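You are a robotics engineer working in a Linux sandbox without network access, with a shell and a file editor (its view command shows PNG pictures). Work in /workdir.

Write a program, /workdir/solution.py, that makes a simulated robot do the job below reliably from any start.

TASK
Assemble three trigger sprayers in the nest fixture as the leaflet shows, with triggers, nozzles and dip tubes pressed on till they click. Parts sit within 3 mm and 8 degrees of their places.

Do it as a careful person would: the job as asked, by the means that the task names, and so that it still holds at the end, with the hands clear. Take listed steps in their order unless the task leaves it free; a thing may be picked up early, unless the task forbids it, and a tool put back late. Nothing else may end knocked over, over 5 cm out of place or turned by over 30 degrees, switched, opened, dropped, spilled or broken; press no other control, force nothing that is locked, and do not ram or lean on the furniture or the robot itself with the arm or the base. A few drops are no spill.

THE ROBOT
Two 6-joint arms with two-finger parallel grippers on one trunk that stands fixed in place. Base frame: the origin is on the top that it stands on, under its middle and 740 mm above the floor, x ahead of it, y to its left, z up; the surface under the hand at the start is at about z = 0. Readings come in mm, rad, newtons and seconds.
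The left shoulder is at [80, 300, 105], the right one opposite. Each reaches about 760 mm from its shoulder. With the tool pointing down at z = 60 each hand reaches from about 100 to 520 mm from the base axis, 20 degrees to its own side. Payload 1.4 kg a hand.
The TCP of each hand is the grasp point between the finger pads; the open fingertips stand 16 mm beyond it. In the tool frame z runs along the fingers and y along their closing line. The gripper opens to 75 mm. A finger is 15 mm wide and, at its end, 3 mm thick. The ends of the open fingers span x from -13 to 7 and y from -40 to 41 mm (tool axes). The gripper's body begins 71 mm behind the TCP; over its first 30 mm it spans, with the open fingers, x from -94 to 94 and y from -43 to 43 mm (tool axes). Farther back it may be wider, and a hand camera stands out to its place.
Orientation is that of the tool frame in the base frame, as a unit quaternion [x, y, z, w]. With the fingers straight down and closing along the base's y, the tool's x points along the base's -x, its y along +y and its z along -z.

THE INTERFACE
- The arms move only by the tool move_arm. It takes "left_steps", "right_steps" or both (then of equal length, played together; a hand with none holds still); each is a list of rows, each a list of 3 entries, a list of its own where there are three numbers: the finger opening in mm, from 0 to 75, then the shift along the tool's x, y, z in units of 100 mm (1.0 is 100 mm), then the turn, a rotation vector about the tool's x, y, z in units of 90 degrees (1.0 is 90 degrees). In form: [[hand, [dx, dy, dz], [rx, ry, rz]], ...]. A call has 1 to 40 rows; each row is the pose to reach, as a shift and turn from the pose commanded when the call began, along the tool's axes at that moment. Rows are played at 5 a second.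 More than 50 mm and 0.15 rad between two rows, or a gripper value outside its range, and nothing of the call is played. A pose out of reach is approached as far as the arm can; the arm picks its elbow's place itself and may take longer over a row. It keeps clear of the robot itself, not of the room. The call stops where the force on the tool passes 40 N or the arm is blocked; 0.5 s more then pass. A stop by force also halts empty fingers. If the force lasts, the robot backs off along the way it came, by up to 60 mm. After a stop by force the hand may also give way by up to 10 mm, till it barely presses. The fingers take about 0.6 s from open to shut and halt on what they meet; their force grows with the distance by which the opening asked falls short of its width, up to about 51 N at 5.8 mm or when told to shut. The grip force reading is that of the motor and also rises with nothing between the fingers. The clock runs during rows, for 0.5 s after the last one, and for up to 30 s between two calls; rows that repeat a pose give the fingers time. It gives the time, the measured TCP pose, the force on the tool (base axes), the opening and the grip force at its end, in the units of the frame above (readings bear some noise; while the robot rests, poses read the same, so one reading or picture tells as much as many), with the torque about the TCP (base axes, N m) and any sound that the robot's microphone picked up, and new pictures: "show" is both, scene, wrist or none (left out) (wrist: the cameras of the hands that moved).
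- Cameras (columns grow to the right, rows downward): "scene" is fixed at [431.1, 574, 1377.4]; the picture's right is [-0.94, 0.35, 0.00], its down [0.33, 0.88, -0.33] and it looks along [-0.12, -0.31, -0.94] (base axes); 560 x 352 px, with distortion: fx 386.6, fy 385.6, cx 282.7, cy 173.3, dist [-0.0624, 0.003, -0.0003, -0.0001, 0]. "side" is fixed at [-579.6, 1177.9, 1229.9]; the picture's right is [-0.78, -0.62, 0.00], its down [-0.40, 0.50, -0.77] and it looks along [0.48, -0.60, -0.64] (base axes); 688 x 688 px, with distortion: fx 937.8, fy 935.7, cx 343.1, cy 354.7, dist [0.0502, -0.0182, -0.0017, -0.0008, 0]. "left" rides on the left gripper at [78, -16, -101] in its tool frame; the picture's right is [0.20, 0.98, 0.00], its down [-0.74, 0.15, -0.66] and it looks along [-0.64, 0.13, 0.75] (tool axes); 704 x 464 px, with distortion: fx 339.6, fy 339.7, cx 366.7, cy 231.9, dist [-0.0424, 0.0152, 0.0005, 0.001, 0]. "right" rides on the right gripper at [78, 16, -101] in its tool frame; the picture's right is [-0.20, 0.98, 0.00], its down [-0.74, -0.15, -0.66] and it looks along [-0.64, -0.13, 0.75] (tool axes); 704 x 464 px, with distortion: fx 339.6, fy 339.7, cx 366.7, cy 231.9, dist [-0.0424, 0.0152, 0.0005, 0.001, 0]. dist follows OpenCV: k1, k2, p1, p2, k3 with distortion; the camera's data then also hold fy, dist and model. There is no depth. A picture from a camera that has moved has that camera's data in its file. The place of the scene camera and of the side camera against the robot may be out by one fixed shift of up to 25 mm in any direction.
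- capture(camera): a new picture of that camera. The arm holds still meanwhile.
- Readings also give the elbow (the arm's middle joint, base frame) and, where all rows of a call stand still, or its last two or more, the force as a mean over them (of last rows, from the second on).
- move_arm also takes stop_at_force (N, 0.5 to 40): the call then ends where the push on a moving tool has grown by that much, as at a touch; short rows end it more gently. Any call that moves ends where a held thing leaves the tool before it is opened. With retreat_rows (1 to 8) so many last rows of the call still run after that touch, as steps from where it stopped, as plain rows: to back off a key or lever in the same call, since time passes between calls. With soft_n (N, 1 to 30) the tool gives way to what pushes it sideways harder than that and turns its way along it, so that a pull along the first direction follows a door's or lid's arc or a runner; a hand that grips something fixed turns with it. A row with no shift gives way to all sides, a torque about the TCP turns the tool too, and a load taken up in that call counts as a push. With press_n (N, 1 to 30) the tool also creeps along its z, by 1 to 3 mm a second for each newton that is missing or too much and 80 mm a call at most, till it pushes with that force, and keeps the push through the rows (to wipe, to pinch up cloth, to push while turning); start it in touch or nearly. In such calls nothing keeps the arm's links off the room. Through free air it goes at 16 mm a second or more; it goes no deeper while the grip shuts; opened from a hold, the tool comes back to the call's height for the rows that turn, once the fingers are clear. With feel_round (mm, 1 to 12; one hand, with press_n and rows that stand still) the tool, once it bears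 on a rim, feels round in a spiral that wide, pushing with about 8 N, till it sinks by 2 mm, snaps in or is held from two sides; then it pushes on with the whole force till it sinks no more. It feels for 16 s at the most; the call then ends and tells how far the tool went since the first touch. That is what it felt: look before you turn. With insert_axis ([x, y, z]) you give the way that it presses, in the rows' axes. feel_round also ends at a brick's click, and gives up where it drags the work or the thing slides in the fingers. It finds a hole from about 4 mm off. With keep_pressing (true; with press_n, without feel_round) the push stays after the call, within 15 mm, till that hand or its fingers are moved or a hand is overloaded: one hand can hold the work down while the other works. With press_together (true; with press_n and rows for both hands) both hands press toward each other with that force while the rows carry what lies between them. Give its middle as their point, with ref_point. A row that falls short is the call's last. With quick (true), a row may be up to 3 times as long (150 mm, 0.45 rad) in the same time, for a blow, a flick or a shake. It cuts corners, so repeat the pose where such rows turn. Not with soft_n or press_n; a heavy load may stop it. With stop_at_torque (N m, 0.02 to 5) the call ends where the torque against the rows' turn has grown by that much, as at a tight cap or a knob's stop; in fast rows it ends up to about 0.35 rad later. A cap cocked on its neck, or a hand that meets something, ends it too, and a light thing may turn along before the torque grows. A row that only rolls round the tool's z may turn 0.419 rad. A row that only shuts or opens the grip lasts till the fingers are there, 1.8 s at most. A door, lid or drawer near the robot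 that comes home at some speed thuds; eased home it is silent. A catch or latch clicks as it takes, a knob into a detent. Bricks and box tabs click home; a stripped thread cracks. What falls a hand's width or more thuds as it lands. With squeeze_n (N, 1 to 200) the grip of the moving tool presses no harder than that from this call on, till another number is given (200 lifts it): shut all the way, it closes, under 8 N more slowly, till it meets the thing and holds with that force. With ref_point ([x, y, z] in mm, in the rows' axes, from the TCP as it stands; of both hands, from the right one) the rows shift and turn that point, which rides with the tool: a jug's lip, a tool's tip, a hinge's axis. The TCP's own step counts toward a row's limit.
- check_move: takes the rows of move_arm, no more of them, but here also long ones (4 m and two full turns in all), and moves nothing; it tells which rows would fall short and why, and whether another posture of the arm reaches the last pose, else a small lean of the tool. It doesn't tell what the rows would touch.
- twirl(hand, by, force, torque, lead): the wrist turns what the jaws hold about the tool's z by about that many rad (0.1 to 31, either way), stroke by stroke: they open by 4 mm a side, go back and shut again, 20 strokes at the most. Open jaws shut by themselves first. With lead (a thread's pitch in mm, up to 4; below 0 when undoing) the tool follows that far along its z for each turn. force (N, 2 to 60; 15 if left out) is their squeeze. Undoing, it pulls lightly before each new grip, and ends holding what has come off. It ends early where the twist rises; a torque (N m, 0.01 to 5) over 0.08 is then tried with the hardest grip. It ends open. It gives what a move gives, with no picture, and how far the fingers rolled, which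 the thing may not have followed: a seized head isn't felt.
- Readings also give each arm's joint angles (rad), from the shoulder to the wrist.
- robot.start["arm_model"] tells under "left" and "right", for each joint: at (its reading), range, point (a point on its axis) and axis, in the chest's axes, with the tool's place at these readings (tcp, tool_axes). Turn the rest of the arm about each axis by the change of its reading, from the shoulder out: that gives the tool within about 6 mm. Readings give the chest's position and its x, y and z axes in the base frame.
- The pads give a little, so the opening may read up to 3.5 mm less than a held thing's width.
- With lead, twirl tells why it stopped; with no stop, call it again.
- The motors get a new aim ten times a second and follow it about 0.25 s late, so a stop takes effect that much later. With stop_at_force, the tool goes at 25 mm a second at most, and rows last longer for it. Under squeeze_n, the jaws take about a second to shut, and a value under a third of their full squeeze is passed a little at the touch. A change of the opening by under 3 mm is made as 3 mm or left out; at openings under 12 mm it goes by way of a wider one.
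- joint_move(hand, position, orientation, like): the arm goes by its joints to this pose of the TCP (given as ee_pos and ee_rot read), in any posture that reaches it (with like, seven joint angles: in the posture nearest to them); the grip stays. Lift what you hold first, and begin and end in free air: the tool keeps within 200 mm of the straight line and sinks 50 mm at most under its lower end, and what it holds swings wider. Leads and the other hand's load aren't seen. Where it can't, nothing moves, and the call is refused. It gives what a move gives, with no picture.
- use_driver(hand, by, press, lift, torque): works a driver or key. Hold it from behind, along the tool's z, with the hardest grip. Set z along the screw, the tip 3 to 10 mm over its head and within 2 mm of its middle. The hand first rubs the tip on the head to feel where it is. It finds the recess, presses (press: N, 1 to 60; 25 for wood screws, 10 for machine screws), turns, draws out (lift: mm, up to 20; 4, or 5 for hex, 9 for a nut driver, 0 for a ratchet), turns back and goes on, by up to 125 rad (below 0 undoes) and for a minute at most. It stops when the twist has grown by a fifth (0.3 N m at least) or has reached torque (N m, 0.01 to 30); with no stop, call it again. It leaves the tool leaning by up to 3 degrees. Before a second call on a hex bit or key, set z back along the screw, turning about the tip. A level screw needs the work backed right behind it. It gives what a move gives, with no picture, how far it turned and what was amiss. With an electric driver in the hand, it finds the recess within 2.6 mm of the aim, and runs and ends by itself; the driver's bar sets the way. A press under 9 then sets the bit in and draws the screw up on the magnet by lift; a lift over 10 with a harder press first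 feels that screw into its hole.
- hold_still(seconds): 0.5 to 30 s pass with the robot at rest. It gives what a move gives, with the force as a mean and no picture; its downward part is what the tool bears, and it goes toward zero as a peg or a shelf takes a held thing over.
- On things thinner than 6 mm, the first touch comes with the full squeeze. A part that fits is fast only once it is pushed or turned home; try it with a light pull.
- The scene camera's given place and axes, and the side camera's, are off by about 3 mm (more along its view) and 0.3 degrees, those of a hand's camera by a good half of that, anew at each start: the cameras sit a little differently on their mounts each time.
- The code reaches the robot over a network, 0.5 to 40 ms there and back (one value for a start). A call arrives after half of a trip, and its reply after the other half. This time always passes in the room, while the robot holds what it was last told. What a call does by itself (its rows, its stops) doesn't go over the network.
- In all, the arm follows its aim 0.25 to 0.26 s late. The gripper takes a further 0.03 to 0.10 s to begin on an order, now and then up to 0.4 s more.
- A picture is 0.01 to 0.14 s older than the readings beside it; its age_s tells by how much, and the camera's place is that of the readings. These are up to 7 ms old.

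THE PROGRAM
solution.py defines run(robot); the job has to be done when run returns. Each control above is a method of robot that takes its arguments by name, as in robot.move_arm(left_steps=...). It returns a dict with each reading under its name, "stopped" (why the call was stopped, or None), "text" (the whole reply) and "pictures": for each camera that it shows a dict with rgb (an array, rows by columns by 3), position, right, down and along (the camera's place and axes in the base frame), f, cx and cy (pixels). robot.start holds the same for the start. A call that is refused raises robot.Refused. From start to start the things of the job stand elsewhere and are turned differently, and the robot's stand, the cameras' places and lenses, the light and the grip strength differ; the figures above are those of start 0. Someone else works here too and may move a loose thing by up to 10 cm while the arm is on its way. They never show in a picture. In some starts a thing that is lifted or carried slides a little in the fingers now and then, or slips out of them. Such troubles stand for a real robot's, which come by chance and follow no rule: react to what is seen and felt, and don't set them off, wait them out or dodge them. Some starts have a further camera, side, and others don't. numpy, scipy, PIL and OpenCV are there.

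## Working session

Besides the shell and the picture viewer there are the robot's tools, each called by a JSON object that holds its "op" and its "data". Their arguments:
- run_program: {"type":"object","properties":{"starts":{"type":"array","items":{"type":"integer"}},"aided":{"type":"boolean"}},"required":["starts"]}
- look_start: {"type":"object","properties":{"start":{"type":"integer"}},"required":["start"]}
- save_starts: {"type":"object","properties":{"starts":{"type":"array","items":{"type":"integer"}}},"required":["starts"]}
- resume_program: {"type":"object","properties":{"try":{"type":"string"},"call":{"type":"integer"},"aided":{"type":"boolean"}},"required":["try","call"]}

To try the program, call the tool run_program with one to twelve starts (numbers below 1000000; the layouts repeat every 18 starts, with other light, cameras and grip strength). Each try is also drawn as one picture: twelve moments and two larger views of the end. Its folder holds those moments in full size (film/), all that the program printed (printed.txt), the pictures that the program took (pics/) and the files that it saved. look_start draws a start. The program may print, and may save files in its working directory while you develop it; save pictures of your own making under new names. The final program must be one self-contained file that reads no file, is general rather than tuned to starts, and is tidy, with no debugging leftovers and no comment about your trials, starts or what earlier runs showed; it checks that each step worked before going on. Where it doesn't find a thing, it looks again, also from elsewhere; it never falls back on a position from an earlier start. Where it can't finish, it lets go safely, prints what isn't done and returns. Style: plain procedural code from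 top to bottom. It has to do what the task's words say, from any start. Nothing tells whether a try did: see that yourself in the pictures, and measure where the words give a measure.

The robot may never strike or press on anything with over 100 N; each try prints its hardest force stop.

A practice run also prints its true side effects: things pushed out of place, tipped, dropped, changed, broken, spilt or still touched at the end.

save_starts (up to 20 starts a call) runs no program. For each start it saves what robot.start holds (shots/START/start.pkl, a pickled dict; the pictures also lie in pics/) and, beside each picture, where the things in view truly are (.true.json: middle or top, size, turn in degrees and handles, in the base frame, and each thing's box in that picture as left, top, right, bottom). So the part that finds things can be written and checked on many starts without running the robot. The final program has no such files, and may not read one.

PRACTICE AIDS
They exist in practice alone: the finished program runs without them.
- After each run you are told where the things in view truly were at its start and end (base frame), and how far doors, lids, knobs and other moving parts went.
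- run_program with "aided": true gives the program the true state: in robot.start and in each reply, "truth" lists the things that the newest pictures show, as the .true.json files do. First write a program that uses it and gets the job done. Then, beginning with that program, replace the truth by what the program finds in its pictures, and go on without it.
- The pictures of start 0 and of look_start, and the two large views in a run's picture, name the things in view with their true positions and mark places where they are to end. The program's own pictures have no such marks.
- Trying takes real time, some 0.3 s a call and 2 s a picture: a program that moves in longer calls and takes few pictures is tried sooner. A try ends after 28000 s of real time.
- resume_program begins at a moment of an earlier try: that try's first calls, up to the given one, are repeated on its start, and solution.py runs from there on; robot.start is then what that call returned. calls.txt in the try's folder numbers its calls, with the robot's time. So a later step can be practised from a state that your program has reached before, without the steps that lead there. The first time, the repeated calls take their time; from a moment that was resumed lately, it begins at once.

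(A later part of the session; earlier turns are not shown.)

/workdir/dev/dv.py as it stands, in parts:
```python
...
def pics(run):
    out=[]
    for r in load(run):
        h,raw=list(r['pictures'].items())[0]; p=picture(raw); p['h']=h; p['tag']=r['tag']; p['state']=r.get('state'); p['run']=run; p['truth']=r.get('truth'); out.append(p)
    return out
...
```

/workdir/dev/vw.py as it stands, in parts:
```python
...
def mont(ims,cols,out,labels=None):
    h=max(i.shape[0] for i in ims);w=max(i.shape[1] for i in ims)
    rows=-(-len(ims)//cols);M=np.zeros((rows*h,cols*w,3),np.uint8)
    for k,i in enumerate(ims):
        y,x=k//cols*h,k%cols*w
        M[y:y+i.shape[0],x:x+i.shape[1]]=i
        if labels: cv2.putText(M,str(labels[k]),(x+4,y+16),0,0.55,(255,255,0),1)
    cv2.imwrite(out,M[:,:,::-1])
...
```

```bash
cd /workdir && cat dev/kin.py dev/lib1.py dev/vis.py
```

```text
import numpy as np
from scipy.spatial.transform import Rotation as Rot
def rx(a): c,s=np.cos(a),np.sin(a); return np.array([[1,0,0],[0,c,-s],[0,s,c]])
def ry(a): c,s=np.cos(a),np.sin(a); return np.array([[c,0,s],[0,1,0],[-s,0,c]])
def rz(a): c,s=np.cos(a),np.sin(a); return np.array([[c,-s,0],[s,c,0],[0,0,1]])
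SIDE={'left':1.,'right':-1.}
UP,FORE,BEND,WR=264.,252.24,0.24017,73.9
TOOL=np.array([44.,0,166.4])
LO=np.array([-2.583,-1.536,0.035,-1.536,0.035,-2.059]);HI=np.array([3.019,2.059,3.054,1.536,3.107,2.059])
def fk(h,q):
    s=SIDE[h]; A=rz(-s*q[0]); a=q[1]; b=a+q[2]-BEND; c=a+q[2]+q[3]
    w=np.array([20+UP*np.sin(a)+FORE*np.sin(b)+WR*np.sin(c),0,104.9+UP*np.cos(a)+FORE*np.cos(b)+WR*np.cos(c)])
    R=A@ry(c)@rx(-s*(q[4]-np.pi/2))@rz(-s*q[5])
    return np.array([60,300*s,0])+A@w+R@TOOL,R
def ik(h,p,R):
    s=SIDE[h]; w=np.asarray(p)-R@TOOL-np.array([60,300*s,104.9])
    az=np.arctan2(w[1],w[0]); M=rz(-az)@R
    c=np.arctan2(M[0,2],M[2,2])%(2*np.pi); t=-np.arcsin(np.clip(M[1,2],-1,1)); ro=np.arctan2(M[1,0],M[1,1])
    x=np.hypot(w[0],w[1])-20-WR*np.sin(c); z=w[2]-WR*np.cos(c)
    k=(x*x+z*z-UP**2-FORE**2)/(2*UP*FORE)
    if abs(k)>1: return None
    e=np.arccos(k); a=np.arctan2(x,z)-np.arctan2(FORE*np.sin(e),UP+FORE*np.cos(e))
    return np.array([-s*az,a,e+BEND,c-a-e-BEND,np.pi/2-s*t,-s*ro])
def margin(h,p,R):
    q=ik(h,p,R)
    return -1 if q is None else min((q-LO).min(),(HI-q).min())
def jac(h,q):
    p,R=fk(h,q); J=np.zeros((6,6))
    for i in range(6):
        d=np.zeros(6); d[i]=1e-5; p2,R2=fk(h,q+d); W=R2@R.T
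        J[:3,i]=(p2-p)/1e-5; J[3:,i]=np.array([W[2,1],W[0,2],W[1,0]])/1e-5
    return J
import cv2, pickle
DOWN=np.array([[-1.,0,0],[0,1,0],[0,0,-1]])
rad=np.radians
def ori(yaw=0,pitch=0,roll=0): return rz(rad(yaw))@ry(-rad(pitch))@rx(rad(roll))@DOWN
S={}
LOG=[]
def init(robot):
    S['r']=robot; S['last']=robot.start
    for h in('left','right'):
        S[h]=dict(p=np.array(robot.start[h+'_ee_pos'],float),R=Rot.from_quat(robot.start[h+'_ee_rot']).as_matrix(),w=75.)
def meas(h,r): return np.array(r[h+'_ee_pos'],float),Rot.from_quat(r[h+'_ee_rot']).as_matrix()
def move(h,p=None,R=None,w=None,step=35,hold=1,**kw):
    a=S[h]; p=a['p'] if p is None else np.array(p,float); R=a['R'] if R is None else R; w=a['w'] if w is None else w
    if margin(h,p,R)<0.02:
        print('UNREACHABLE',h,p,ik(h,p,R)); return None
    q0=ik(h,a['p'],a['R']);q1=ik(h,p,R)
    n=int(max(1,np.ceil(np.linalg.norm(p-a['p'])/step),np.ceil(np.abs(q1-q0).max()/0.10)))
    while True:
        poses=[fk(h,q0+(q1-q0)*min(1,i/n)) for i in range(0,n+1+hold)]
        if all(np.linalg.norm(u[0]-v[0])<47 and Rot.from_matrix(u[1].T@v[1]).magnitude()<0.14 for u,v in zip(poses,poses[1:])): break
        n+=1
    poses=poses[1:]
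    while poses:
        ch,poses=poses[:40],poses[40:]
        rows=[[float(w),(a['R'].T@(pp-a['p'])/100).tolist(),(Rot.from_matrix(a['R'].T@RR).as_rotvec()/(np.pi/2)).tolist()] for pp,RR in ch]
        r=S['r'].move_arm(**{h+'_steps':rows},**kw)
        a.update(p=ch[-1][0],R=ch[-1][1],w=w)
    mp,mR=meas(h,r); S['last']=r
    if r["stopped"] or [k for k in r if "reach" in k]: print(r["text"])
    return r
def snap(c,tag=''):
    r=S['r'].capture(camera=c); r['tag']=tag; r['state']={k:v for k,v in S['last'].items() if k not in('pictures','text','truth')}; LOG.append(r); return r
def save(): pickle.dump(LOG,open('log.pkl','wb'))
CAM={'left':np.array([78,-16,-101.]),'right':np.array([78,16,-101.])}
def view(h,target,dist,yaw,pitch,tag='',roll=0):
    R=ori(yaw,pitch,roll)
    v=np.array([-0.37,0.075 if h=='left' else -0.075,0.926])
    p=np.array(target)-R@(CAM[h]+v*dist)
    if move(h,p,R,hold=2) is not None: return snap(h,tag)
import numpy as np, cv2
from scipy.spatial import ConvexHull
from scipy.spatial.transform import Rotation as Rot

def pose(R=np.eye(3),p=(0,0,0)):
    T=np.eye(4); T[:3,:3]=R; T[:3,3]=p; return T
def inv(T): return pose(T[:3,:3].T,-T[:3,:3].T@T[:3,3])
def apply(T,P): return np.asarray(P,float)@T[:3,:3].T+T[:3,3]
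def expm(v): return cv2.Rodrigues(np.asarray(v,float))[0]
def logm(R): return Rot.from_matrix(R).as_rotvec()
def unit(v): return v/np.maximum(np.linalg.norm(v,axis=-1,keepdims=True),1e-9)

def rect(x0,x1,y0,y1,z): return [(x0,y0,z),(x1,y0,z),(x1,y1,z),(x0,y1,z)]
def box(x0,x1,y0,y1,z0,z1): return rect(x0,x1,y0,y1,z0)+rect(x0,x1,y0,y1,z1)
def ring(x,y,z,r,axis='z',n=24,phase=0.):
    a=np.arange(n)*2*np.pi/n+phase
    return [(x+c,y+s,z) if axis=='z' else (x,y+c,z+s) for c,s in zip(r*np.cos(a),r*np.sin(a))]

def planes_of(points):
    eq=ConvexHull(points).equations
    return eq[np.unique(eq.round(3)+0.,axis=0,return_index=True)[1]]
def inside(planes,P): return (P@planes[:,:3].T+planes[:,3]).max(1)<0

def shape(solids,marks=(),step=1.5):
    """Edge samples of a union of convex solids, and of outlines drawn on them."""
    solids=[np.array(s,float) for s in solids]
    planes=[planes_of(s) for s in solids]
    V=np.vstack(solids+[np.array(m[0],float) for m in marks])
    E=[];base=0
    for k,s in enumerate(solids):
        h=ConvexHull(s)
        for i,(tri,nb) in enumerate(zip(h.simplices,h.neighbors)):
            for c,j in enumerate(nb):
                n1,n2=h.equations[i,:3],h.equations[j,:3]
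                if j>i and n1@n2<0.9995:
                    E.append((base+tri[c-1],base+tri[c-2],n1,n2,n1@n2<0.94,k))
        base+=len(s)
    for loop,n,dark in marks:
        A=np.array(loop,float); turn=np.sign(np.cross(A[1]-A[0],A[2]-A[1])@n)
        E+=[(base+i,base+(i+1)%len(loop),n,n,True,-2+dark*turn) for i in range(len(loop))]; base+=len(loop)
    rows=[]
    for a,b,n1,n2,sharp,k in E:
        m=max(1,round(np.linalg.norm(V[b]-V[a])/step))
        rows+=[(a,b,(i+.5)/m,*n1,*n2,sharp,k) for i in range(m)]
    r=np.array(rows,float); a,b=r[:,0].astype(int),r[:,1].astype(int); f=r[:,2:3]
    P=V[a]*(1-f)+V[b]*f; T=unit(V[b]-V[a]); N1,N2=r[:,3:6],r[:,6:9]; own=r[:,10]
    def filled(Q): return np.any([inside(pl,Q)&(own!=k) for k,pl in enumerate(planes)],0)
    keep=~(filled(P+0.1*N1-0.02*N2)&filled(P+0.1*N2-0.02*N1))
    for A,B in((N1,N2),(N2,N1)):
        on=P+0.3*unit(B-A*(A*B).sum(1,keepdims=True))
        keep&=~(filled(on-0.12*A)&~filled(on+0.12*A))
    keep|=own<0
    return dict(solids=solids,planes=planes,V=V,P=P[keep],T=T[keep],N1=N1[keep],N2=N2[keep],sharp=r[keep,9]>0,own=own[keep],side=np.where(own<0,own+2,0)[keep],a=a[keep],b=b[keep],f=f[keep])

def hidden(planes,eye,P,shrink=0.15):
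    out=np.zeros(len(P),bool); D=P-eye
    for pl in planes:
        num=-(pl[:,:3]@eye+pl[:,3]+shrink); den=D@pl[:,:3].T
        den[np.abs(den)<1e-9]=1e-9
        t=num/den
        enter=np.where(den<0,t,0).max(1); leave=np.where(den>0,t,1).min(1)
        out|=enter<np.minimum(leave,1)
    return out

def picture(raw):
    img=cv2.GaussianBlur(raw['rgb'].astype(np.float32),(0,0),0.7)
    gx=cv2.Scharr(img,cv2.CV_32F,1,0,scale=1/32); gy=cv2.Scharr(img,cv2.CV_32F,0,1,scale=1/32)
    u,_,vt=np.linalg.svd(np.array([raw['right'],raw['down'],raw['along']],float).T)
    return dict(rgb=raw['rgb'],gx=gx,gy=gy,f=np.array([raw['f'],raw.get('fy',raw['f'])]),c=np.array([raw['cx'],raw['cy']]),dist=np.array(raw.get('dist',np.zeros(5)),float),read=pose(u@vt,raw['position']),T=pose(u@vt,raw['position']),noise=float(np.median(np.linalg.norm(gx,axis=2))))
def project(pic,X):
    z=np.maximum(X[:,2],1.); x,y=np.clip(X[:,0]/z,-1.6,1.6),np.clip(X[:,1]/z,-1.6,1.6); k1,k2,p1,p2,k3=pic['dist']
    r=x*x+y*y; g=1+r*(k1+r*(k2+r*k3))
    return np.c_[x*g+2*p1*x*y+p2*(r+2*x*x),y*g+p1*(r+2*y*y)+2*p2*x*y]*pic['f']+pic['c']
def rays(pic,uv):
    K=np.array([[pic['f'][0],0,pic['c'][0]],[0,pic['f'][1],pic['c'][1]],[0,0,1]])
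    n=cv2.undistortPoints(np.asarray(uv,float).reshape(-1,1,2),K,pic['dist']).reshape(-1,2)
    return np.c_[n,np.ones(len(n))]
def on_plane(pic,uv,z):
    d=rays(pic,uv)@pic['T'][:3,:3].T; e=pic['T'][:3,3]
    return e+d*((z-e[2])/d[:,2:3])
def sample(img,uv):
    uv=uv.astype(np.float32)
    return cv2.remap(img,uv[...,0],uv[...,1],cv2.INTER_CUBIC,borderMode=cv2.BORDER_REPLICATE)

def seen(pic,sh,M,others=()):
    """Indices of the samples that show; M is the shape's pose in the camera's frame."""
    eye=inv(M)[:3,3]; v=unit(eye-sh['P']); a,b=(v*sh['N1']).sum(1),(v*sh['N2']).sum(1)
    idx=np.flatnonzero((a*b<0)|(sh['sharp']&(np.minimum(a,b)>0.12)))
    X=apply(M,sh['P'][idx]); uv=project(pic,X); h,w=pic['rgb'].shape[:2]
    ok=(X[:,2]>20)&(uv[:,0]>3)&(uv[:,0]<w-4)&(uv[:,1]>3)&(uv[:,1]<h-4)
    if 'mask' in pic:
        ij=uv[ok].round().astype(int); ok[ok]=~pic['mask'][ij[:,1],ij[:,0]]
    idx=idx[ok]
    idx=idx[~hidden(sh['planes'],eye,sh['P'][idx])]
    for o,Mo in others:
        B=inv(Mo); idx=idx[~hidden(o['planes'],B[:3,3],apply(B@M,sh['P'][idx]))]
    return idx
def search(pic,sh,M,idx,reach):
    """Edges of the picture across each sample: pixel, normal, offsets and strengths of the best few."""
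    uv=project(pic,apply(M,sh['P'][idx])); t=unit(project(pic,apply(M,sh['P'][idx]+0.2*sh['T'][idx]))-uv)
    n=np.c_[-t[:,1],t[:,0]]; s=np.arange(-reach-.5,reach+.6,0.5)
    at=uv[:,None]+s[None,:,None]*n[:,None]
    gx,gy=sample(pic['gx'],at),sample(pic['gy'],at)
    rise=gx*n[:,0,None,None]+gy*n[:,1,None,None]; g=np.linalg.norm(rise,axis=2)*(rise.sum(2)*sh['side'][idx,None]>=0); cross=np.linalg.norm(gx*t[:,0,None,None]+gy*t[:,1,None,None],axis=2)
    l,m,r=g[:,:-2],g[:,1:-1],g[:,2:]
    power=np.where((m>=l)&(m>r)&(cross[:,1:-1]<0.5*m),m,0)
    off=s[1:-1]+0.25*(l-r)/np.minimum(l-2*m+r,-1e-6)
    best=np.argsort(-power,1)[:,:3]
    power=np.take_along_axis(power,best,1); off=np.take_along_axis(off,best,1)
    power=np.where(power>np.maximum(2.2*pic['noise'],0.3*power[:,:1]),power,0)
    return uv,n,np.where(power>0,off,1e3),power**2/(power**2+(7*pic['noise'])**2)
def nearest(e,uv):
    uv0,n,off,wt=e
    r=((uv-uv0)*n).sum(1)[:,None]-off; k=np.abs(r).argmin(1); i=np.arange(len(k))
    return r[i,k],wt[i,k]
def pixel_slope(pic,X,n):
    a=n*pic['f']/X[:,2:3]
    return np.c_[a,-(a*X[:,:2]).sum(1)/X[:,2]]
```

```bash
cd /workdir && cat dev/mparts.py dev/mfix.py dev/pfit.py dev/dv.py dev/err.py
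```

```text
from pfit import *
def body(w,L,Lf,Lb,cz,cx,cxf,cy,h,sx0,tx0,tx1,tw,th,px,pw,ph,pch,pcw,sr,sh,sr2,H,dr,bx,br,bh,bi,nw,ca,cb,cr0,c0,c1,cr,cc,hr):
    S=[rect(-Lb+cxf,L-cx,-w+cy,w-cy,0)+rect(-Lb,L,-w,w,cz)+rect(-Lf,L,-w,w,h),
       rect(sx0,L,-w,w,h)+rect(tx0,tx1,-tw,tw,th),
       box(px-pw,px+pw,-pw,pw,th,ph)+rect(px-pcw,px+pcw,-pcw,pcw,pch),
       ring(px,0,pch,sr)+ring(px,0,sh,sr)+ring(px,0,H,sr2),
       ring(bx,0,h,br)+ring(bx,0,bh,br),
       ring(c1,0,cc,nw,'x')+ring(-Lf,0,cc,nw,'x'),
       ring(c0,0,cc,cr0,'x')+ring(ca,0,cc,cr,'x')+ring(cb,0,cc,cr,'x')+ring(c1,0,cc,cr0,'x')]
    return S,[(ring(px,0,H,dr,n=8),(0,0,1),1),(ring(bx,0,bh,bi),(0,0,1),1),(ring(c0,0,cc,hr,'x'),(-1,0,0),1)]
def trigger(w,l,h,hw,bw,t1,t2,t3,t4,u0,u1,u2,u3,u4,xt,xu):
    xs=np.linspace(-l,xt,5); xv=np.linspace(-l,xu,5); t=[h,t1,t2,t3,t4]; u=[u0,u1,u2,u3,u4]
    S=[box(-l,l,-w,w,0,h)]+[[(x[j],y,z[j]) for j in(i,i+1) for y in(-bw,bw) for x,z in((xs,t),(xv,u))] for i in range(4)]
    return S,[(rect(-hw,hw,-hw,hw,h),(0,0,1),0)]
def nozzle(w,h,tw,H,r):
    return [box(-w,w,-w,w,0,h)+rect(-tw,tw,-tw,tw,H)],[(ring(0,0,H,r),(0,0,1),-1)]
def piston(r,r0,z0,z1,r1,H,d):
    return [ring(0,0,0,r0)+ring(0,0,z0,r)+ring(0,0,z1,r)+ring(0,0,H,r1)],[(ring(0,0,H,d,n=12),(0,0,1),1)]
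def tube(r,L,hr,h0,h1,hc,hr2,sr,s1,sr2):
    X=lambda x,r:ring(x,0,0,r,'x')
    return [X(-L,r)+X(h0,r),X(h0,hr2)+X(h0+hc,hr)+X(h1,hr),X(h1,sr)+X(s1,sr)+X(0,sr2)],[]
TH=dict(body=dict(w=14,L=21,Lf=19.5,Lb=19.5,cz=5.5,cx=3,cxf=3,cy=2.4,h=32.2,sx0=-5.4,tx0=-5.1,tx1=17.3,tw=11.5,th=46.5,px=3.8,pw=5,ph=57.7,pch=59.3,pcw=3.5,sr=3.6,sh=67.7,sr2=2.5,H=69.8,dr=1,bx=-14.3,br=7.2,bh=48.6,bi=5.15,nw=7,ca=-40.8,cb=-25.8,cr0=14.7,c0=-42,c1=-24.8,cr=15.5,cc=29.3,hr=3.7),
 trigger=dict(w=8.3,l=8.3,h=12.3,hw=5.2,bw=8.3,t1=11.8,t2=13.6,t3=17.7,t4=25.2,u0=8.4,u1=8.7,u2=10.4,u3=14.6,u4=21.5,xt=-37.7,xu=-37.7),
 nozzle=dict(w=8.5,h=13,tw=7,H=16,r=2.8),piston=dict(r=4.8,r0=3.5,z0=1.5,z1=19,r1=4,H=20,d=2),
 tube=dict(r=1.8,L=108,hr=5.9,h0=-21.7,h1=-7,hc=2,hr2=4.3,sr=3.,s1=-1.5,sr2=1.8))
BUILD=dict(body=body,trigger=trigger,nozzle=nozzle,piston=piston,tube=tube)
MID=dict(body=[-10.5,0,35],trigger=[-14.7,0,13],nozzle=[0,0,8],piston=[0,0,10],tube=[-54.5,0,0])
def kind(t): return t['name'].split()[-1]
def poses(t):
    k=kind(t); a=np.radians(t['tilt']); Y=rz(np.radians(t['yaw']+90))
    if k=='tube': Rs=[np.eye(3)]
    elif t['tilt']==90: Rs=[rz(j*np.pi/2)@Y@rx(s*a) for s in(1,-1) for j in range(4)]
    elif t['tilt']>90: Rs=[Y@ry(a),rz(np.pi)@Y@ry(a)]
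    else: Rs=[Y@ry(-a)]
    return [pose(R,t['centre']-R@MID[k]) for R in Rs]
def colour(p,k):
    a=cv2.GaussianBlur(p['rgb'],(0,0),1).astype(float); r,g,b=a.transpose(2,0,1)
    if k in('trigger','nozzle'): return (b>1.6*g+10)
    return (r>0.8*b)&(r>115)
def silhouette(p,sh,M):
    m=np.zeros(p['rgb'].shape[:2],np.uint8)
    for s in sh['solids']: cv2.fillConvexPoly(m,cv2.convexHull((project(p,apply(M,s))*16).round().astype(np.int32)),1,8,4)
    return m
def collect(k,th,P,maxd=210):
    sh=shape(*BUILD[k](**th),step=1.); obs=[]
    for p in P:
        for t in p['truth']:
            if kind(t)!=k or (k=='nozzle' and t['tilt']): continue
            c=[]
            for T in poses(t):
                M=inv(p['T'])@T; X=apply(M,sh['V']); uv=project(p,X)
                if X[:,2].min()<40 or np.linalg.norm(X.mean(0))>maxd or uv.min()<-10 or uv[:,0].max()>714 or uv[:,1].max()>230: continue
                m=silhouette(p,sh,M); x,y,w,h=cv2.boundingRect(m)
                if w<8 or h<8: continue
                pad=lambda a:np.pad(a.astype(np.float32),70)
                A=pad(colour(p,k))[y+5:y+h+135,x+5:x+w+135]; B=pad(m)[y+62:y+h+78,x+62:x+w+78]
                _,v,_,l=cv2.minMaxLoc(cv2.matchTemplate(A,B,cv2.TM_CCOEFF_NORMED))
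                if v<0.5: continue
                u0=uv.mean(0); r=unit(rays(p,[u0,u0+np.array(l)-57])); M=pose(expm(np.cross(r[0],r[1])))@M
                c+=[fit1(p,sh,M,re,(4,.06)) for re in((10,6,4,3,2),(6,4,3,2),(3,3,2,2))]
            if c:
                M,q,m=max(c,key=lambda c:c[1]); obs.append([p,M,(),q])
    return obs
def allpics(): return sum([pics(r) for r in('004_start0','009_start8','009_start9','009_start16')],[])
if __name__=='__main__':
    P=allpics(); ims=[]; out={}
    FIX=dict(body=['L','c0'],trigger=['xt'],nozzle=['w'],piston=['H'],tube=['L'])
    for k in sys.argv[1:]:
        th=TH[k]
        for it in range(2):
            obs=collect(k,th,P,240); q=np.array([o[3] for o in obs]); obs=[o for o in obs if o[3]>0.8*np.percentile(q,80)]
            print(k,len(q),len(obs),end=' '); th=pfit(BUILD[k],th,obs,fixed=FIX[k],step=1.,reaches=(3,3,2,2,2,1.5))
        sh=shape(*BUILD[k](**th),step=1.); pickle.dump(th,open(f'dev/th_{k}.pkl','wb'))
        obs.sort(key=lambda o:np.linalg.norm(o[1][:3,3])); obs=obs[:max(8,len(obs)*2//3)]
        obs.sort(key=lambda o:np.arctan2(*inv(o[1])[:2,3]))
        n=4
        ims+=[overlay(o[0],[(sh,o[0]['T']@o[1])],340,6,.7) for o in obs[::max(1,len(obs)//n)][:n]]
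    mont(ims,4,'view/a.png')
from pfit import *
from rough import rough
def fixture(px,py,ph,pc,pitch,x0,x1,x2,x3,w,wi,hf,hs,cs,csh,hb,cb,cbh,bx,by,br,bh):
    S=[rect(-px,px,-py,py,0)+rect(-px,px,-py,py,ph-pc)+rect(-px+pc,px-pc,-py+pc,py-pc,ph)]
    for y in(-pitch,0,pitch):
        S.append(box(x0,x1,y-w,y+w,ph,ph+hf))
        S.append(box(x2,x3,y-w,y+w,ph,ph+hb-cbh)+rect(x2+cb,x3,y-w,y+w,ph+hb))
        for s in(-1,1): S.append(box(x1,x2,y+s*wi,y+s*w,ph,ph+hs-csh)+rect(x1,x2,y+s*(wi+cs),y+s*w,ph+hs))
    for a in(-1,1):
        for b in(-1,1): S.append(ring(a*bx,b*by,ph,br,n=6,phase=np.pi/2)+ring(a*bx,b*by,ph+bh,br,n=6,phase=np.pi/2))
    return S,[]
th=dict(px=48,py=140,ph=12,pc=2,pitch=85,x0=-34,x1=-14,x2=28,x3=36,w=21.5,wi=13.5,hf=14,hs=17,cs=3,csh=4,hb=38,cb=3,cbh=4,bx=37,by=129,br=6,bh=3)
if __name__=='__main__':
    P=rough('007_start18')+rough('007_start54')
    T=pose(rz(0),[430,95,0]); sh=shape(*fixture(**th),step=3)
    obs=[]
    for p in P:
        M,q,m=fit1(p,sh,inv(p['T'])@T,(16,12,8,5,3)); obs.append([p,M]); p['ql']=q
    print(np.array([p['ql'] for p in P]))
    th=pfit(fixture,th,[o for o in obs if o[0]['ql']>0.3],fixed=['pitch'],step=3)
    sh=shape(*fixture(**th),step=3)
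    for o in obs:
        c=[fit1(o[0],sh,M) for M in(o[1],inv(o[0]['T'])@T)]; o[1],o[0]['ql'],_=max(c,key=lambda c:c[1])
    print(np.array([p['ql'] for p in P]))
    obs=[o for o in obs if o[0]['ql']>0.45]
    th=pfit(fixture,th,obs,fixed=['pitch'],step=3,reaches=(3,2,1.5,1.5))
    sh=shape(*fixture(**th),step=2)
    pickle.dump((th,[(o[0]['run'],o[0]['h'],o[0]['read'],o[1],o[0]['state']) for o in obs]),open('dev/fix.pkl','wb'))
    mont([overlay(o[0],[(sh,o[0]['T']@o[1])],750,gamma=.6) for o in (obs[13],obs[17])],2,'view/a.png')
"""offline: fit shape parameters + poses. obs = list of (pic, M) with M = shape pose in camera frame"""
from dv import *
def verts(build,th):
    s,m=build(**th); return np.vstack([np.array(x,float) for x in s]+[np.array(x[0],float) for x in m])
def step_pose(M,d): return M@pose(expm(d[3:]),d[:3])
def lin(p,sh,M,idx,e,P=None):
    P=sh['P'][idx] if P is None else P
    X=apply(M,P); r,w=nearest(e,project(p,X)); g=pixel_slope(p,X,e[1])@M[:3,:3]
    return r,w,np.c_[g,np.cross(P,g)]
def fit1(p,sh,M,reaches=(12,8,5,3,2),sig=(10,0.1),others=()):
    M0=M
    for reach in reaches:
        idx=seen(p,sh,M,others)
        if len(idx)<15: return M,0,9
        e=search(p,sh,M,idx,reach)
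        for s in (reach/2,reach/3,reach/4,reach/5):
            r,w,J=lin(p,sh,M,idx,e); w=w/(1+(r/s)**2)**2
            D=inv(M0)@M; x=np.r_[D[:3,3],logm(D[:3,:3])]; L=np.diag(np.repeat([sig[0]**-2,sig[1]**-2],3))*s*s*10
            M=step_pose(M,-np.linalg.solve(J.T@(J*w[:,None])+L,J.T@(w*r)+L@x))
    return M,np.mean(np.abs(r)<0.8),np.median(np.abs(r[np.abs(r)<5])) if (np.abs(r)<5).any() else 9
def pfit(build,th,obs,fixed=(),reaches=(4,3,2,2,1.5),step=1.5,prior=1.0):
    keys=[k for k in th if k not in fixed]; th=dict(th); th0=dict(th)
    for reach in reaches:
        sh=shape(*build(**th),step=step); data=[]
        for o in obs:
            p,M=o[:2]; idx=seen(p,sh,M,o[2] if len(o)>2 else ()); data.append((idx,search(p,sh,M,idx,reach)) if len(idx)>15 else None)
        for s in (reach/2,reach/3,reach/4):
            V=verts(build,th); ip=lambda V:V[sh['a']]*(1-sh['f'])+V[sh['b']]*sh['f']
            P=ip(V); dP=np.stack([ip(verts(build,{**th,k:th[k]+1e-3})-V)/1e-3 for k in keys],2)
            H=np.eye(len(keys))*prior; b=prior*np.array([th[k]-th0[k] for k in keys],float); back=[];R=[]
            for o,d in zip(obs,data):
                if d is None: continue
                r,w,J=lin(o[0],sh,o[1],d[0],d[1],P[d[0]]); w=w/(1+(r/s)**2)**2; K=np.einsum('ni,nik->nk',J[:,:3],dP[d[0]])
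                A=np.linalg.inv(J.T@(J*w[:,None])+np.diag([.02]*3+[100]*3)); B=J.T@(K*w[:,None]); a=J.T@(w*r)
                H+=K.T@(K*w[:,None])-B.T@A@B; b+=K.T@(w*r)-B.T@A@a; back.append((o,A,B,a)); R.append(r)
            dk=-np.linalg.solve(H,b)
            for k,v in zip(keys,dk): th[k]+=v
            for o,A,B,a in back: o[1]=step_pose(o[1],-A@(a+B@dk))
        R=np.abs(np.concatenate(R))
    sd=np.sqrt(np.diag(np.linalg.inv(H)))
    print('inl %.2f med %.3f'%(np.mean(R<.8),np.median(R[R<3])),', '.join('%s=%.2f%s'%(k,th[k],'?' if v>0.3 else '') for k,v in zip(keys,sd)))
    return th
import sys,pickle,json,glob; sys.path.insert(0,'/workdir/dev')
from vis import *; from kin import *; from vw import load,mont
np.set_printoptions(linewidth=200,suppress=True,precision=2)
def pics(run):
    out=[]
    for r in load(run):
        h,raw=list(r['pictures'].items())[0]; p=picture(raw); p['h']=h; p['tag']=r['tag']; p['state']=r.get('state'); p['run']=run; p['truth']=r.get('truth'); out.append(p)
    return out
def ortho(p,x0,x1,y0,y1,z,s):
    xs=np.arange(x1,x0,-1/s); ys=np.arange(y1,y0,-1/s); Y,X=np.meshgrid(ys,xs)
    uv=project(p,apply(inv(p['T']),np.c_[X.ravel(),Y.ravel(),np.full(X.size,z)])).reshape(*X.shape,2)
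    im=sample(p['rgb'],uv).copy()
    for x in range(int(x0)//20*20+20,int(x1),20): cv2.putText(im,'-%d'%x,(0,int((x1-x)*s)+4),0,0.35,(255,255,0),1)
    for y in range(int(y0)//20*20+20,int(y1),20): cv2.putText(im,'|%d'%y,(int((y1-y)*s)-1,10),0,0.35,(255,255,0),1)
    return im
def overlay(p,items,size=500,pad=15,gamma=1.0,crop=None,dots=True,others=True):
    U=[]
    for sh,T in items:
        M=inv(p['T'])@T; idx=seen(p,sh,M,[(o,inv(p['T'])@To) for o,To in items if To is not T] if others else []); U.append(project(p,apply(M,sh['P'][idx])))
    A=np.vstack(U if crop is None else [U[k] for k in crop])
    if not len(A): return np.zeros((50,50,3),np.uint8)
    lo,hi=A.min(0)-pad,A.max(0)+pad; s=size/(hi-lo).max()
    W=np.array([[-s,0,s*hi[0]],[0,-s,s*hi[1]]])
    im=cv2.warpAffine(p['rgb'],W,tuple(((hi-lo)*s).astype(int)),flags=cv2.INTER_CUBIC)
    im=((im/255.)**gamma*255).astype(np.uint8)
    if dots:
      for k,u in enumerate(U):
        for x,y in (hi-u)*s: cv2.circle(im,(int(x*16),int(y*16)),10,[(255,0,0),(0,255,0),(255,255,0),(255,0,255)][k%4],-1,cv2.LINE_AA,4)
    return im
from dv import *
from scipy.optimize import least_squares
th,D=pickle.load(open('dev/fix.pkl','rb'))
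def nomount(h):
    s=SIDE[h]; u,_,vt=np.linalg.svd(np.array([[.2*s,.98,0],[-.74,.15*s,-.66],[-.64,.13*s,.75]]).T); return pose(u@vt,[78,-16*s,-101])
def grav(h,q):
    def U(q):
        p,R=fk(h,q); a=q[1]; b=a+q[2]-BEND
        return (1.2*0.5*UP*np.cos(a)+1.0*(UP*np.cos(a)+.5*FORE*np.cos(b))+1.3*(p-R@[44,0,150])[2])*9.81e-3
    return np.array([(U(q+1e-4*e)-U(q))/1e-4 for e in np.eye(6)])
def run(runname,terms,verbose=False,hands=('left','right')):
    data={}
    for h in hands:
        rows=[];prev=None
        for r,hh,read,M,st in D:
            if r!=runname or hh!=h: continue
            q=ik(h,st[h+'_ee_pos'],Rot.from_quat(st[h+'_ee_rot']).as_matrix())
            rows.append((q,grav(h,q),np.sign(q-prev) if prev is not None else 0*q,M)); prev=q
        data[h]=rows
    names=['off','mount']+terms
    def res(x,raw=False):
        F=pose(rz(x[2]),[430+x[0],95+x[1],0]); out=[];pr=[x[3:4]/0.01]
        for i,h in enumerate(hands):
            X=dict(zip(names,x[4:].reshape(len(hands),-1,6)[i])); z=np.zeros(6)
            pr+=[X['off']/0.1,X['mount']/([2]*3+[.004]*3)]+[X[k]/{'grav':.01,'back':.005,'gain':.02,'base':np.array([3]*3+[.01]*3),'gsign':.005,'quad':.02}[k] for k in terms]
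            Mo=nomount(h); Mo=pose(expm(X['mount'][3:])@Mo[:3,:3],Mo[:3,3]+X['mount'][:3]); B=X.get('base',z); B=pose(expm(B[3:]),B[:3])
            qm=np.array([0,.435,1.27,1.43,1.56,0])
            for q,g,sg,M in data[h]:
                p,R=fk(h,q+X['off']+X.get('grav',z)*g+X.get('back',z)*sg+X.get('gain',z)*(q-qm)+X.get('quad',z)*(np.cos(q-qm)-1)+X.get('gsign',z)*np.tanh(g/0.1))
                M=pose(M[:3,:3],M[:3,3]*(1+x[3])); Et=F@inv(M)@inv(Mo); E=B@pose(R,p)
                out.append(np.r_[Et[:3,3]-E[:3,3],np.degrees(logm(Et[:3,:3]@E[:3,:3].T))])
        out=np.array(out)
        return out if raw else np.r_[(out/([.3]*3+[.08]*3)).ravel(),np.concatenate(pr)]
    x=least_squares(res,np.zeros(4+6*len(names)*len(hands)),x_scale='jac').x
    print(runname,terms,'rms',np.sqrt((res(x,True)**2).mean(0)),'fix',x[:2],np.degrees(x[2]).round(2),'scale',x[3].round(4))
    if verbose:
        for i,h in enumerate(hands):
            for k,v in zip(names,x[4:].reshape(len(hands),-1,6)[i]): print('   ',h,k,np.r_[v[:3],np.degrees(v[3:])] if k in('mount','base') else np.degrees(v))
    return res(x,True)
if __name__=='__main__':
    run('007_start18',[],True)
    for t in(['grav'],['back'],['gain'],['base'],['gsign']): run('007_start18',t)
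    run('007_start18',['grav','back','gain','gsign'],True,('left',))
    run('007_start54',['grav','back','gain','gsign'],True,('left',))
```

```bash
cd /workdir && cat dev/mock.py dev/vw.py dev/overview.py dev/rough.py; sed -n '/^def run/,$p' solution.py; python3 dev/overview.py | head -60
```

```text
import sys,pickle,json,glob,runpy,os; sys.path.insert(0,'/workdir/dev')
from kin import *
def truth(s):
    T={}
    for f in glob.glob(f'/workdir/shots/{s%18}/pics/*.true.json'):
        for t in json.load(open(f))['things']: T[(t['name'],tuple(t['centre']))]=t
    return list(T.values())
class Mock:
    class Refused(Exception): pass
    def __init__(s,n):
        s.start=pickle.load(open(f'/workdir/shots/{n}/start.pkl','rb')); s.start['truth']=truth(n); s.st=dict(s.start); s.n=0; s.pics=0
        s.T={h:(np.array(s.start[h+'_ee_pos']),Rot.from_quat(s.start[h+'_ee_rot']).as_matrix()) for h in SIDE}
    def move_arm(s,**kw):
        s.n+=1
        for h in SIDE:
            rows=kw.get(h+'_steps')
            if not rows: continue
            assert len(rows)<=40
            p0,R0=s.T[h]; pp,RR=p0,R0
            for w,d,r in rows:
                p=p0+R0@np.array(d)*100; R=R0@Rot.from_rotvec(np.array(r)*np.pi/2).as_matrix()
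                assert np.linalg.norm(p-pp)<50 and Rot.from_matrix(RR.T@R).magnitude()<0.15 and margin(h,p,R)>0,(p,ik(h,p,R))
                pp,RR=p,R
            s.T[h]=p,R; s.st[h+'_ee_pos']=p.tolist(); s.st[h+'_ee_rot']=Rot.from_matrix(R).as_quat().tolist(); s.st[h+'_width']=w; s.st[h+'_joint angles']=np.insert(ik(h,p,R),2,0).tolist()
        return dict(s.st)
    def hold_still(s,**k): return dict(s.st)
    def capture(s,camera): s.pics+=1; return dict(pictures={camera:s.start['pictures'][camera]})
if __name__=='__main__':
    os.chdir('/tmp')
    for n in sys.argv[1:]:
        m=Mock(int(n)); runpy.run_path('/workdir/solution.py')['run'](m); print(n,'calls',m.n,'pics',m.pics)
import sys,pickle,numpy as np,cv2
def load(run): return pickle.load(open(f'runs/{run}/log.pkl','rb'))
def pic(r): return list(r['pictures'].values())[0]
def mont(ims,cols,out,labels=None):
    h=max(i.shape[0] for i in ims);w=max(i.shape[1] for i in ims)
    rows=-(-len(ims)//cols);M=np.zeros((rows*h,cols*w,3),np.uint8)
    for k,i in enumerate(ims):
        y,x=k//cols*h,k%cols*w
        M[y:y+i.shape[0],x:x+i.shape[1]]=i
        if labels: cv2.putText(M,str(labels[k]),(x+4,y+16),0,0.55,(255,255,0),1)
    cv2.imwrite(out,M[:,:,::-1])
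if __name__=='__main__':
    L=load(sys.argv[1]); idx=eval(sys.argv[2])
    mont([np.ascontiguousarray(pic(L[i])['rgb'][::-1,::-1]) for i in idx],int(sys.argv[3]),sys.argv[4] if len(sys.argv)>4 else 'view/a.png',list(idx))
import pickle, json, numpy as np, cv2, glob
ims=[];sides=[]
for s in range(18):
    d=pickle.load(open(f'shots/{s}/start.pkl','rb'))
    P=d['pictures']
    print('=== start',s,{k:(v['rgb'].shape[:2],round(v['f']),np.round(v['position']).tolist()) for k,v in P.items()})
    T={}
    for f in glob.glob(f'shots/{s}/pics/*.true.json'):
        for t in json.load(open(f))['things']:
            T[(t['name'],tuple(t['centre']))]=t
    for k in sorted(T):
        t=T[k]; print('  ',t['name'],t['centre'],t['size'],t['yaw'],t['tilt'])
from dv import *
from scipy.optimize import least_squares
NOZ=np.array([[271,90,8],[313,-41,8],[335,102,8],[309,-120,15.]])
def mount(P,h):
    Ms=[inv(pose(Rot.from_quat(p['state'][h+'_ee_rot']).as_matrix(),p['state'][h+'_ee_pos']))@p['read'] for p in P if p['h']==h and p['tag']=='fix']
    return pose(Rot.from_matrix([M[:3,:3] for M in Ms]).mean().as_matrix(),np.mean([M[:3,3] for M in Ms],0)),np.std([M[:3,3] for M in Ms],0)
def rough(run):
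    P=[p for p in pics(run) if p['tag']=='fix']
    for h in SIDE:
        Q=[p for p in P if p['h']==h]
        if len(Q)<5: continue
        M,sd=mount(P,h); print(h,M[:3,3],sd,np.degrees(logm(M[:3,:3])),Q[0]['f'],Q[0]['c'],Q[0]['dist']*100)
        for p in Q:
            p['mask']=np.load(f'dev/mask_{h}.npy'); p['M']=M
            t=p['read']@inv(M); p['q']=ik(h,t[:3,3],t[:3,:3])
            a=cv2.GaussianBlur(p['rgb'],(0,0),1).astype(float); m=(a[...,2]>1.8*a[...,1]+15)
            n,l,st,c=cv2.connectedComponentsWithStats(m.astype(np.uint8)); p['blobs']=c[1:][st[1:,4]>40]
        def T(p,x): a,R=fk(h,p['q']+x); return pose(R,a)@M
        def res(x):
            r=[x/0.05]
            for p in Q:
                if not len(p['blobs']): continue
                uv=project(p,apply(inv(T(p,x)),NOZ)); d=p['blobs'][:,None]-uv[None]; k=np.linalg.norm(d,axis=2).argmin(1); r.append(d[np.arange(len(k)),k].ravel())
            return np.concatenate(r)
        x=np.zeros(6)
        for s in(15,5,2): x=least_squares(res,x,loss='cauchy',f_scale=s).x
        print('offsets',np.degrees(x),np.median(np.abs(res(0*x))),np.median(np.abs(res(x))))
        for p in Q: p['T']=T(p,x)
    return P
if __name__=='__main__':
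    P=rough('007_start18'); rough('007_start54')
    ims=[ortho(P[24],350,490,120,300,12,4),ortho(P[12],350,490,10,190,12,4)]
    for i,c in((13,(366,75)),(17,(480,100))):
        cr=cv2.getRectSubPix(P[i]['rgb'],(200,150),c)[::-1,::-1]; ims.append(cv2.resize(cr,(720,540),interpolation=cv2.INTER_CUBIC))
    mont([((i/255.)**0.6*255).astype(np.uint8) for i in ims],2,'view/a.png')
def run(robot):
    init(robot); T=robot.start['truth']
    leaf=[t for t in T if t['name']=='leaflet'][0]
    def free(p,R):
        W=p+PTS@R.T; L=(W-leaf['centre'])@rz(rad(leaf['yaw']+90))
        if W[:,2].min()<42 or np.any((L[:,0]>-125+0.5*W[:,2])&(np.abs(L[:,1])<240)): return False
        if np.any((W[:,0]>330)&(W[:,1]>-60)&(W[:,2]<75)): return False
        if np.any(np.hypot(W[:,0]-60,np.abs(W[:,1])-300)<75): return False
        return not any(np.any((np.hypot(*(W[:,:2]-t['centre'][:2]).T)<55)&(W[:,2]<2*t['centre'][2]+18)) for t in T if 'body' in t['name'])
    rng=np.random.default_rng(1)
    todo=[]
    for nm in('body','trigger','nozzle','piston','tube'):
        c=[t for t in T if nm in t['name']]
        odd=[t for t in c if t['tilt']>60 and nm!='tube']
        c=sorted([t for t in c if t not in odd],key=lambda t:abs(np.hypot(t['centre'][0]-60,abs(t['centre'][1])-300)-290))
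        todo+=[(t,5) for t in odd]+[(c[0],7 if nm=='body' else 5 if nm=='trigger' else 3)]
    for h in SIDE: move(h,[250,400*SIDE[h],180],ori(25*SIDE[h],15))
    for h in SIDE:
        for t,N in todo:
            if (t['centre'][1]>0)!=(h=='left'): continue
            c=np.array(t['centre']); az=np.degrees(np.arctan2(c[1]-300*SIDE[h],c[0]-60))
            for yaw in np.linspace(-100,100,N):
                best=None
                for k in range(400):
                    R=ori(az+yaw+rng.uniform(-15,15),rng.uniform(0,45),rng.uniform(-25,25)); d=rng.uniform(85,100+k/3)
                    p=c-R@(CAM[h]+np.array([-0.37,0.075*SIDE[h],0.926])*(d+(35 if 'body' in t['name'] or 'tube' in t['name'] else 0)))
                    if margin(h,p,R)>0.06 and free(p,R): best=(p,R); break
                if best is None: continue
                ok=lambda q0,q1: all(free(*fk(h,q0+(q1-q0)*u)) for u in np.linspace(0,1,15))
                q0=ik(h,S[h]['p'],S[h]['R']);q1=ik(h,p,R)
                if not ok(q0,q1):
                    up=np.array([0,-.15,-.2,0,0,0])
                    if not(ok(q0,q0+up) and ok(q0+up,q1+up) and ok(q1+up,q1)): continue
                    move(h,*fk(h,q0+up),hold=0);move(h,*fk(h,q1+up),hold=0)
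                move(h,p,R,w=float(rng.choice([75,60,45,30,15])),hold=4); snap(h,t)
        move(h,*fk(h,ik(h,S[h]['p'],S[h]['R'])+[0,-.15,-.2,0,0,0]))
        move(h,[250,400*SIDE[h],180],ori(25*SIDE[h],15),w=0,hold=4); snap(h,'shut')
    save()
=== start 0 {'scene': ((352, 560), 387, [431.0, 574.0, 1377.0]), 'right': ((464, 704), 340, [321.0, -282.0, 232.0]), 'left': ((464, 704), 340, [322.0, 281.0, 231.0]), 'side': ((688, 688), 938, [-580.0, 1178.0, 1230.0])}
   blue nozzle [271.0, 90.0, 8.0] [17.0, 17.0, 16.0] 3.0 0
   blue nozzle [313.0, -41.0, 8.0] [17.0, 17.0, 16.0] -167.0 0
   blue nozzle [335.0, 102.0, 8.0] [17.0, 17.0, 16.0] 151.0 0
   blue trigger [144.0, -36.0, 7.0] [17.0, 46.0, 26.0] -158.0 33
   blue trigger [167.0, -233.0, 7.0] [17.0, 46.0, 26.0] 168.0 33
   blue trigger [309.0, -120.0, 15.0] [17.0, 46.0, 26.0] -128.0 33
   dip tube [285.0, 288.0, 20.0] [12.0, 12.0, 109.0] -90.0 90
   dip tube [285.0, 336.0, 20.0] [12.0, 12.0, 109.0] -90.0 90
   dip tube [285.0, 384.0, 20.0] [12.0, 12.0, 109.0] -90.0 90
   leaflet [611.0, 116.0, 133.0] [420.0, 193.0, 265.0] -94.0 0
   pump piston [153.0, 13.0, 10.0] [10.0, 10.0, 20.0] 55.0 0
   pump piston [197.0, -158.0, 10.0] [10.0, 10.0, 20.0] 154.0 0
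   pump piston [208.0, -277.0, 10.0] [10.0, 10.0, 20.0] 22.0 0
   sprayer body [196.0, 475.0, 32.0] [31.0, 63.0, 70.0] -29.0 27
   sprayer body [438.0, 565.0, 35.0] [31.0, 63.0, 70.0] 78.0 0
   sprayer body [521.0, 382.0, 35.0] [31.0, 63.0, 70.0] -60.0 0
=== start 1 {'scene': ((352, 560), 453, [-39.0, 196.0, 1108.0]), 'right': ((464, 704), 340, [322.0, -280.0, 232.0]), 'left': ((464, 704), 340, [322.0, 279.0, 225.0]), 'side': ((688, 688), 787, [-264.0, -342.0, 869.0])}
   blue nozzle [127.0, -260.0, 8.0] [17.0, 17.0, 16.0] 70.0 0
   blue nozzle [143.0, 39.0, 8.0] [17.0, 17.0, 16.0] -115.0 0
   blue nozzle [284.0, 188.0, 8.0] [17.0, 17.0, 16.0] 105.0 0
   blue trigger [168.0, -134.0, 7.0] [17.0, 46.0, 26.0] 100.0 33
   blue trigger [252.0, 21.0, 7.0] [17.0, 46.0, 26.0] 135.0 33
   blue trigger [469.0, -235.0, 7.0] [17.0, 46.0, 26.0] 152.0 33
   dip tube [235.0, 288.0, 20.0] [12.0, 12.0, 109.0] -90.0 90
   dip tube [235.0, 336.0, 20.0] [12.0, 12.0, 109.0] -90.0 90
   dip tube [235.0, 384.0, 20.0] [12.0, 12.0, 109.0] -90.0 90
   leaflet [564.0, 56.0, 133.0] [420.0, 193.0, 265.0] -99.0 0
   pump piston [235.0, -32.0, 10.0] [10.0, 10.0, 20.0] -114.0 0
   pump piston [257.0, -120.0, 18.0] [10.0, 10.0, 20.0] 148.0 0
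   pump piston [419.0, -214.0, 10.0] [10.0, 10.0, 20.0] 39.0 0
   sprayer body [155.0, 186.0, 35.0] [31.0, 63.0, 70.0] -59.0 0
   sprayer body [273.0, 480.0, 35.0] [31.0, 63.0, 70.0] -16.0 0
   sprayer body [505.0, 516.0, 35.0] [31.0, 63.0, 70.0] 115.0 0
=== start 2 {'scene': ((352, 560), 392, [472.0, 192.0, 1110.0]), 'right': ((464, 704), 340, [321.0, -282.0, 232.0]), 'left': ((464, 704), 340, [320.0, 281.0, 216.0]), 'side': ((688, 688), 520, [-264.0, -346.0, 804.0])}
   blue nozzle [254.0, -221.0, 8.0] [17.0, 17.0, 16.0] -73.0 0
   blue nozzle [281.0, -158.0, 16.0] [17.0, 17.0, 16.0] 136.0 0
   blue nozzle [315.0, -113.0, 16.0] [17.0, 17.0, 16.0] -35.0 0
   blue trigger [93.0, -134.0, 7.0] [17.0, 46.0, 26.0] -107.0 33
   blue trigger [496.0, 113.0, 7.0] [17.0, 46.0, 26.0] 23.0 33
   blue trigger [534.0, -183.0, 7.0] [17.0, 46.0, 26.0] 23.0 33
   dip tube [285.0, 388.0, 20.0] [12.0, 12.0, 109.0] -90.0 90
   dip tube [285.0, 436.0, 20.0] [12.0, 12.0, 109.0] -90.0 90
   dip tube [285.0, 484.0, 20.0] [12.0, 12.0, 109.0] -90.0 90
   leaflet [645.0, 150.0, 133.0] [420.0, 193.0, 265.0] -94.0 0
   pump piston [181.0, 151.0, 10.0] [10.0, 10.0, 20.0] 118.0 0
   pump piston [465.0, -107.0, 10.0] [10.0, 10.0, 20.0] 174.0 0
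   pump piston [495.0, 35.0, 10.0] [10.0, 10.0, 20.0] -114.0 0
   sprayer body [166.0, 508.0, 35.0] [31.0, 63.0, 70.0] -42.0 0
   sprayer body [230.0, 282.0, 35.0] [31.0, 63.0, 70.0] 20.0 0
   sprayer body [306.0, 611.0, 35.0] [31.0, 63.0, 70.0] 151.0 0
=== start 3 {'scene': ((352, 560), 453, [-444.0, 690.0, 421.0]), 'right': ((464, 704), 340, [321.0, -282.0, 232.0]), 'left': ((464, 704), 340, [321.0, 281.0, 220.0]), 'side': ((688, 688), 822, [-190.0, -393.0, 822.0])}
   blue nozzle [64.0, 56.0, 8.0] [17.0, 17.0, 16.0] -105.0 0
   blue nozzle [217.0, 37.0, 8.0] [17.0, 17.0, 16.0] -54.0 0
   blue nozzle [259.0, -139.0, 16.0] [17.0, 17.0, 16.0] 90.0 0
   blue trigger [141.0, -8.0, 7.0] [17.0, 46.0, 26.0] 102.0 33
   blue trigger [312.0, -71.0, 15.0] [17.0, 46.0, 26.0] -178.0 33
   blue trigger [349.0, -198.0, 15.0] [17.0, 46.0, 26.0] 154.0 33
   dip tube [235.0, 338.0, 20.0] [12.0, 12.0, 109.0] -90.0 90
   dip tube [235.0, 386.0, 20.0] [12.0, 12.0, 109.0] -90.0 90Traceback (most recent call last):
  File "/workdir/dev/overview.py", line 12, in <module>
    t=T[k]; print('  ',t['name'],t['centre'],t['size'],t['yaw'],t['tilt'])
            ~~~~~^^^^^^^^^^^^^^^^^^^^^^^^^^^^^^^^^^^^^^^^^^^^^^^^^^^^^^^^^
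BrokenPipeError: [Errno 32] Broken pipe
```

View /workdir/start0/pics/000_side.png

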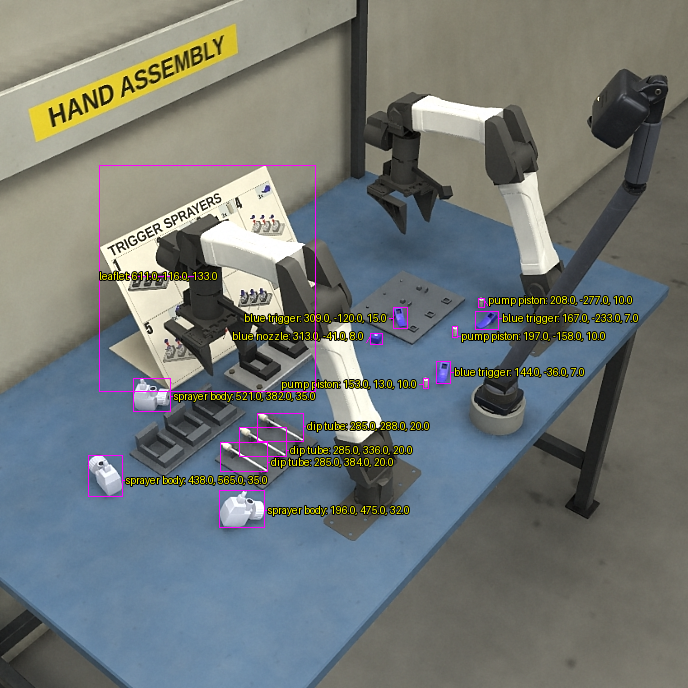

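```bash
cd /workdir && rm -f view/*.png; cat > dev/t.py <<'E'
from dv import *
P=pics('009_start8')
for i,p in enumerate(P): print(i,p['h'],p['state'][p['h']+'_width'],end=' | ')
print(P[0]['state'].keys())
sel=[]
for w in (75,45,15,0):
    c=[p for p in P if p['h']=='left' and abs(p['state']['left_width']-w)<4]
    sel.append(c[0]['rgb'])
mont(sel,2,'view/a.png')
E
python3 dev/t.py
```

```text
0 left 30.0 | 1 left 14.9 | 2 left 59.4 | 3 left 74.5 | 4 left 59.4 | 5 left 44.5 | 6 left 14.5 | 7 left 29.4 | 8 left 14.5 | 9 left 14.5 | 10 left 75.0 | 11 left 75.0 | 12 left 60.1 | 13 left 14.7 | 14 left 29.6 | 15 left 14.7 | 16 left 59.6 | 17 left 74.8 | 18 left 59.6 | 19 left 0.0 | 20 right 30.0 | 21 right 75.0 | 22 right 14.9 | 23 right 75.0 | 24 right 75.0 | 25 right 0.0 | dict_keys(['stopped', 't', 'left_ee_pos', 'left_ee_rot', 'left_wrist_force', 'left_mean force', 'left_ft_torque', 'left_width', 'left_finger_force', 'left_joint angles', 'left_elbow', 'right_ee_pos', 'right_ee_rot', 'right_wrist_force', 'right_mean force', 'right_ft_torque', 'right_width', 'right_finger_force', 'right_joint angles', 'right_elbow', "left joints allow a turn about the tool's z of", 'chest position', 'chest axes'])
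```

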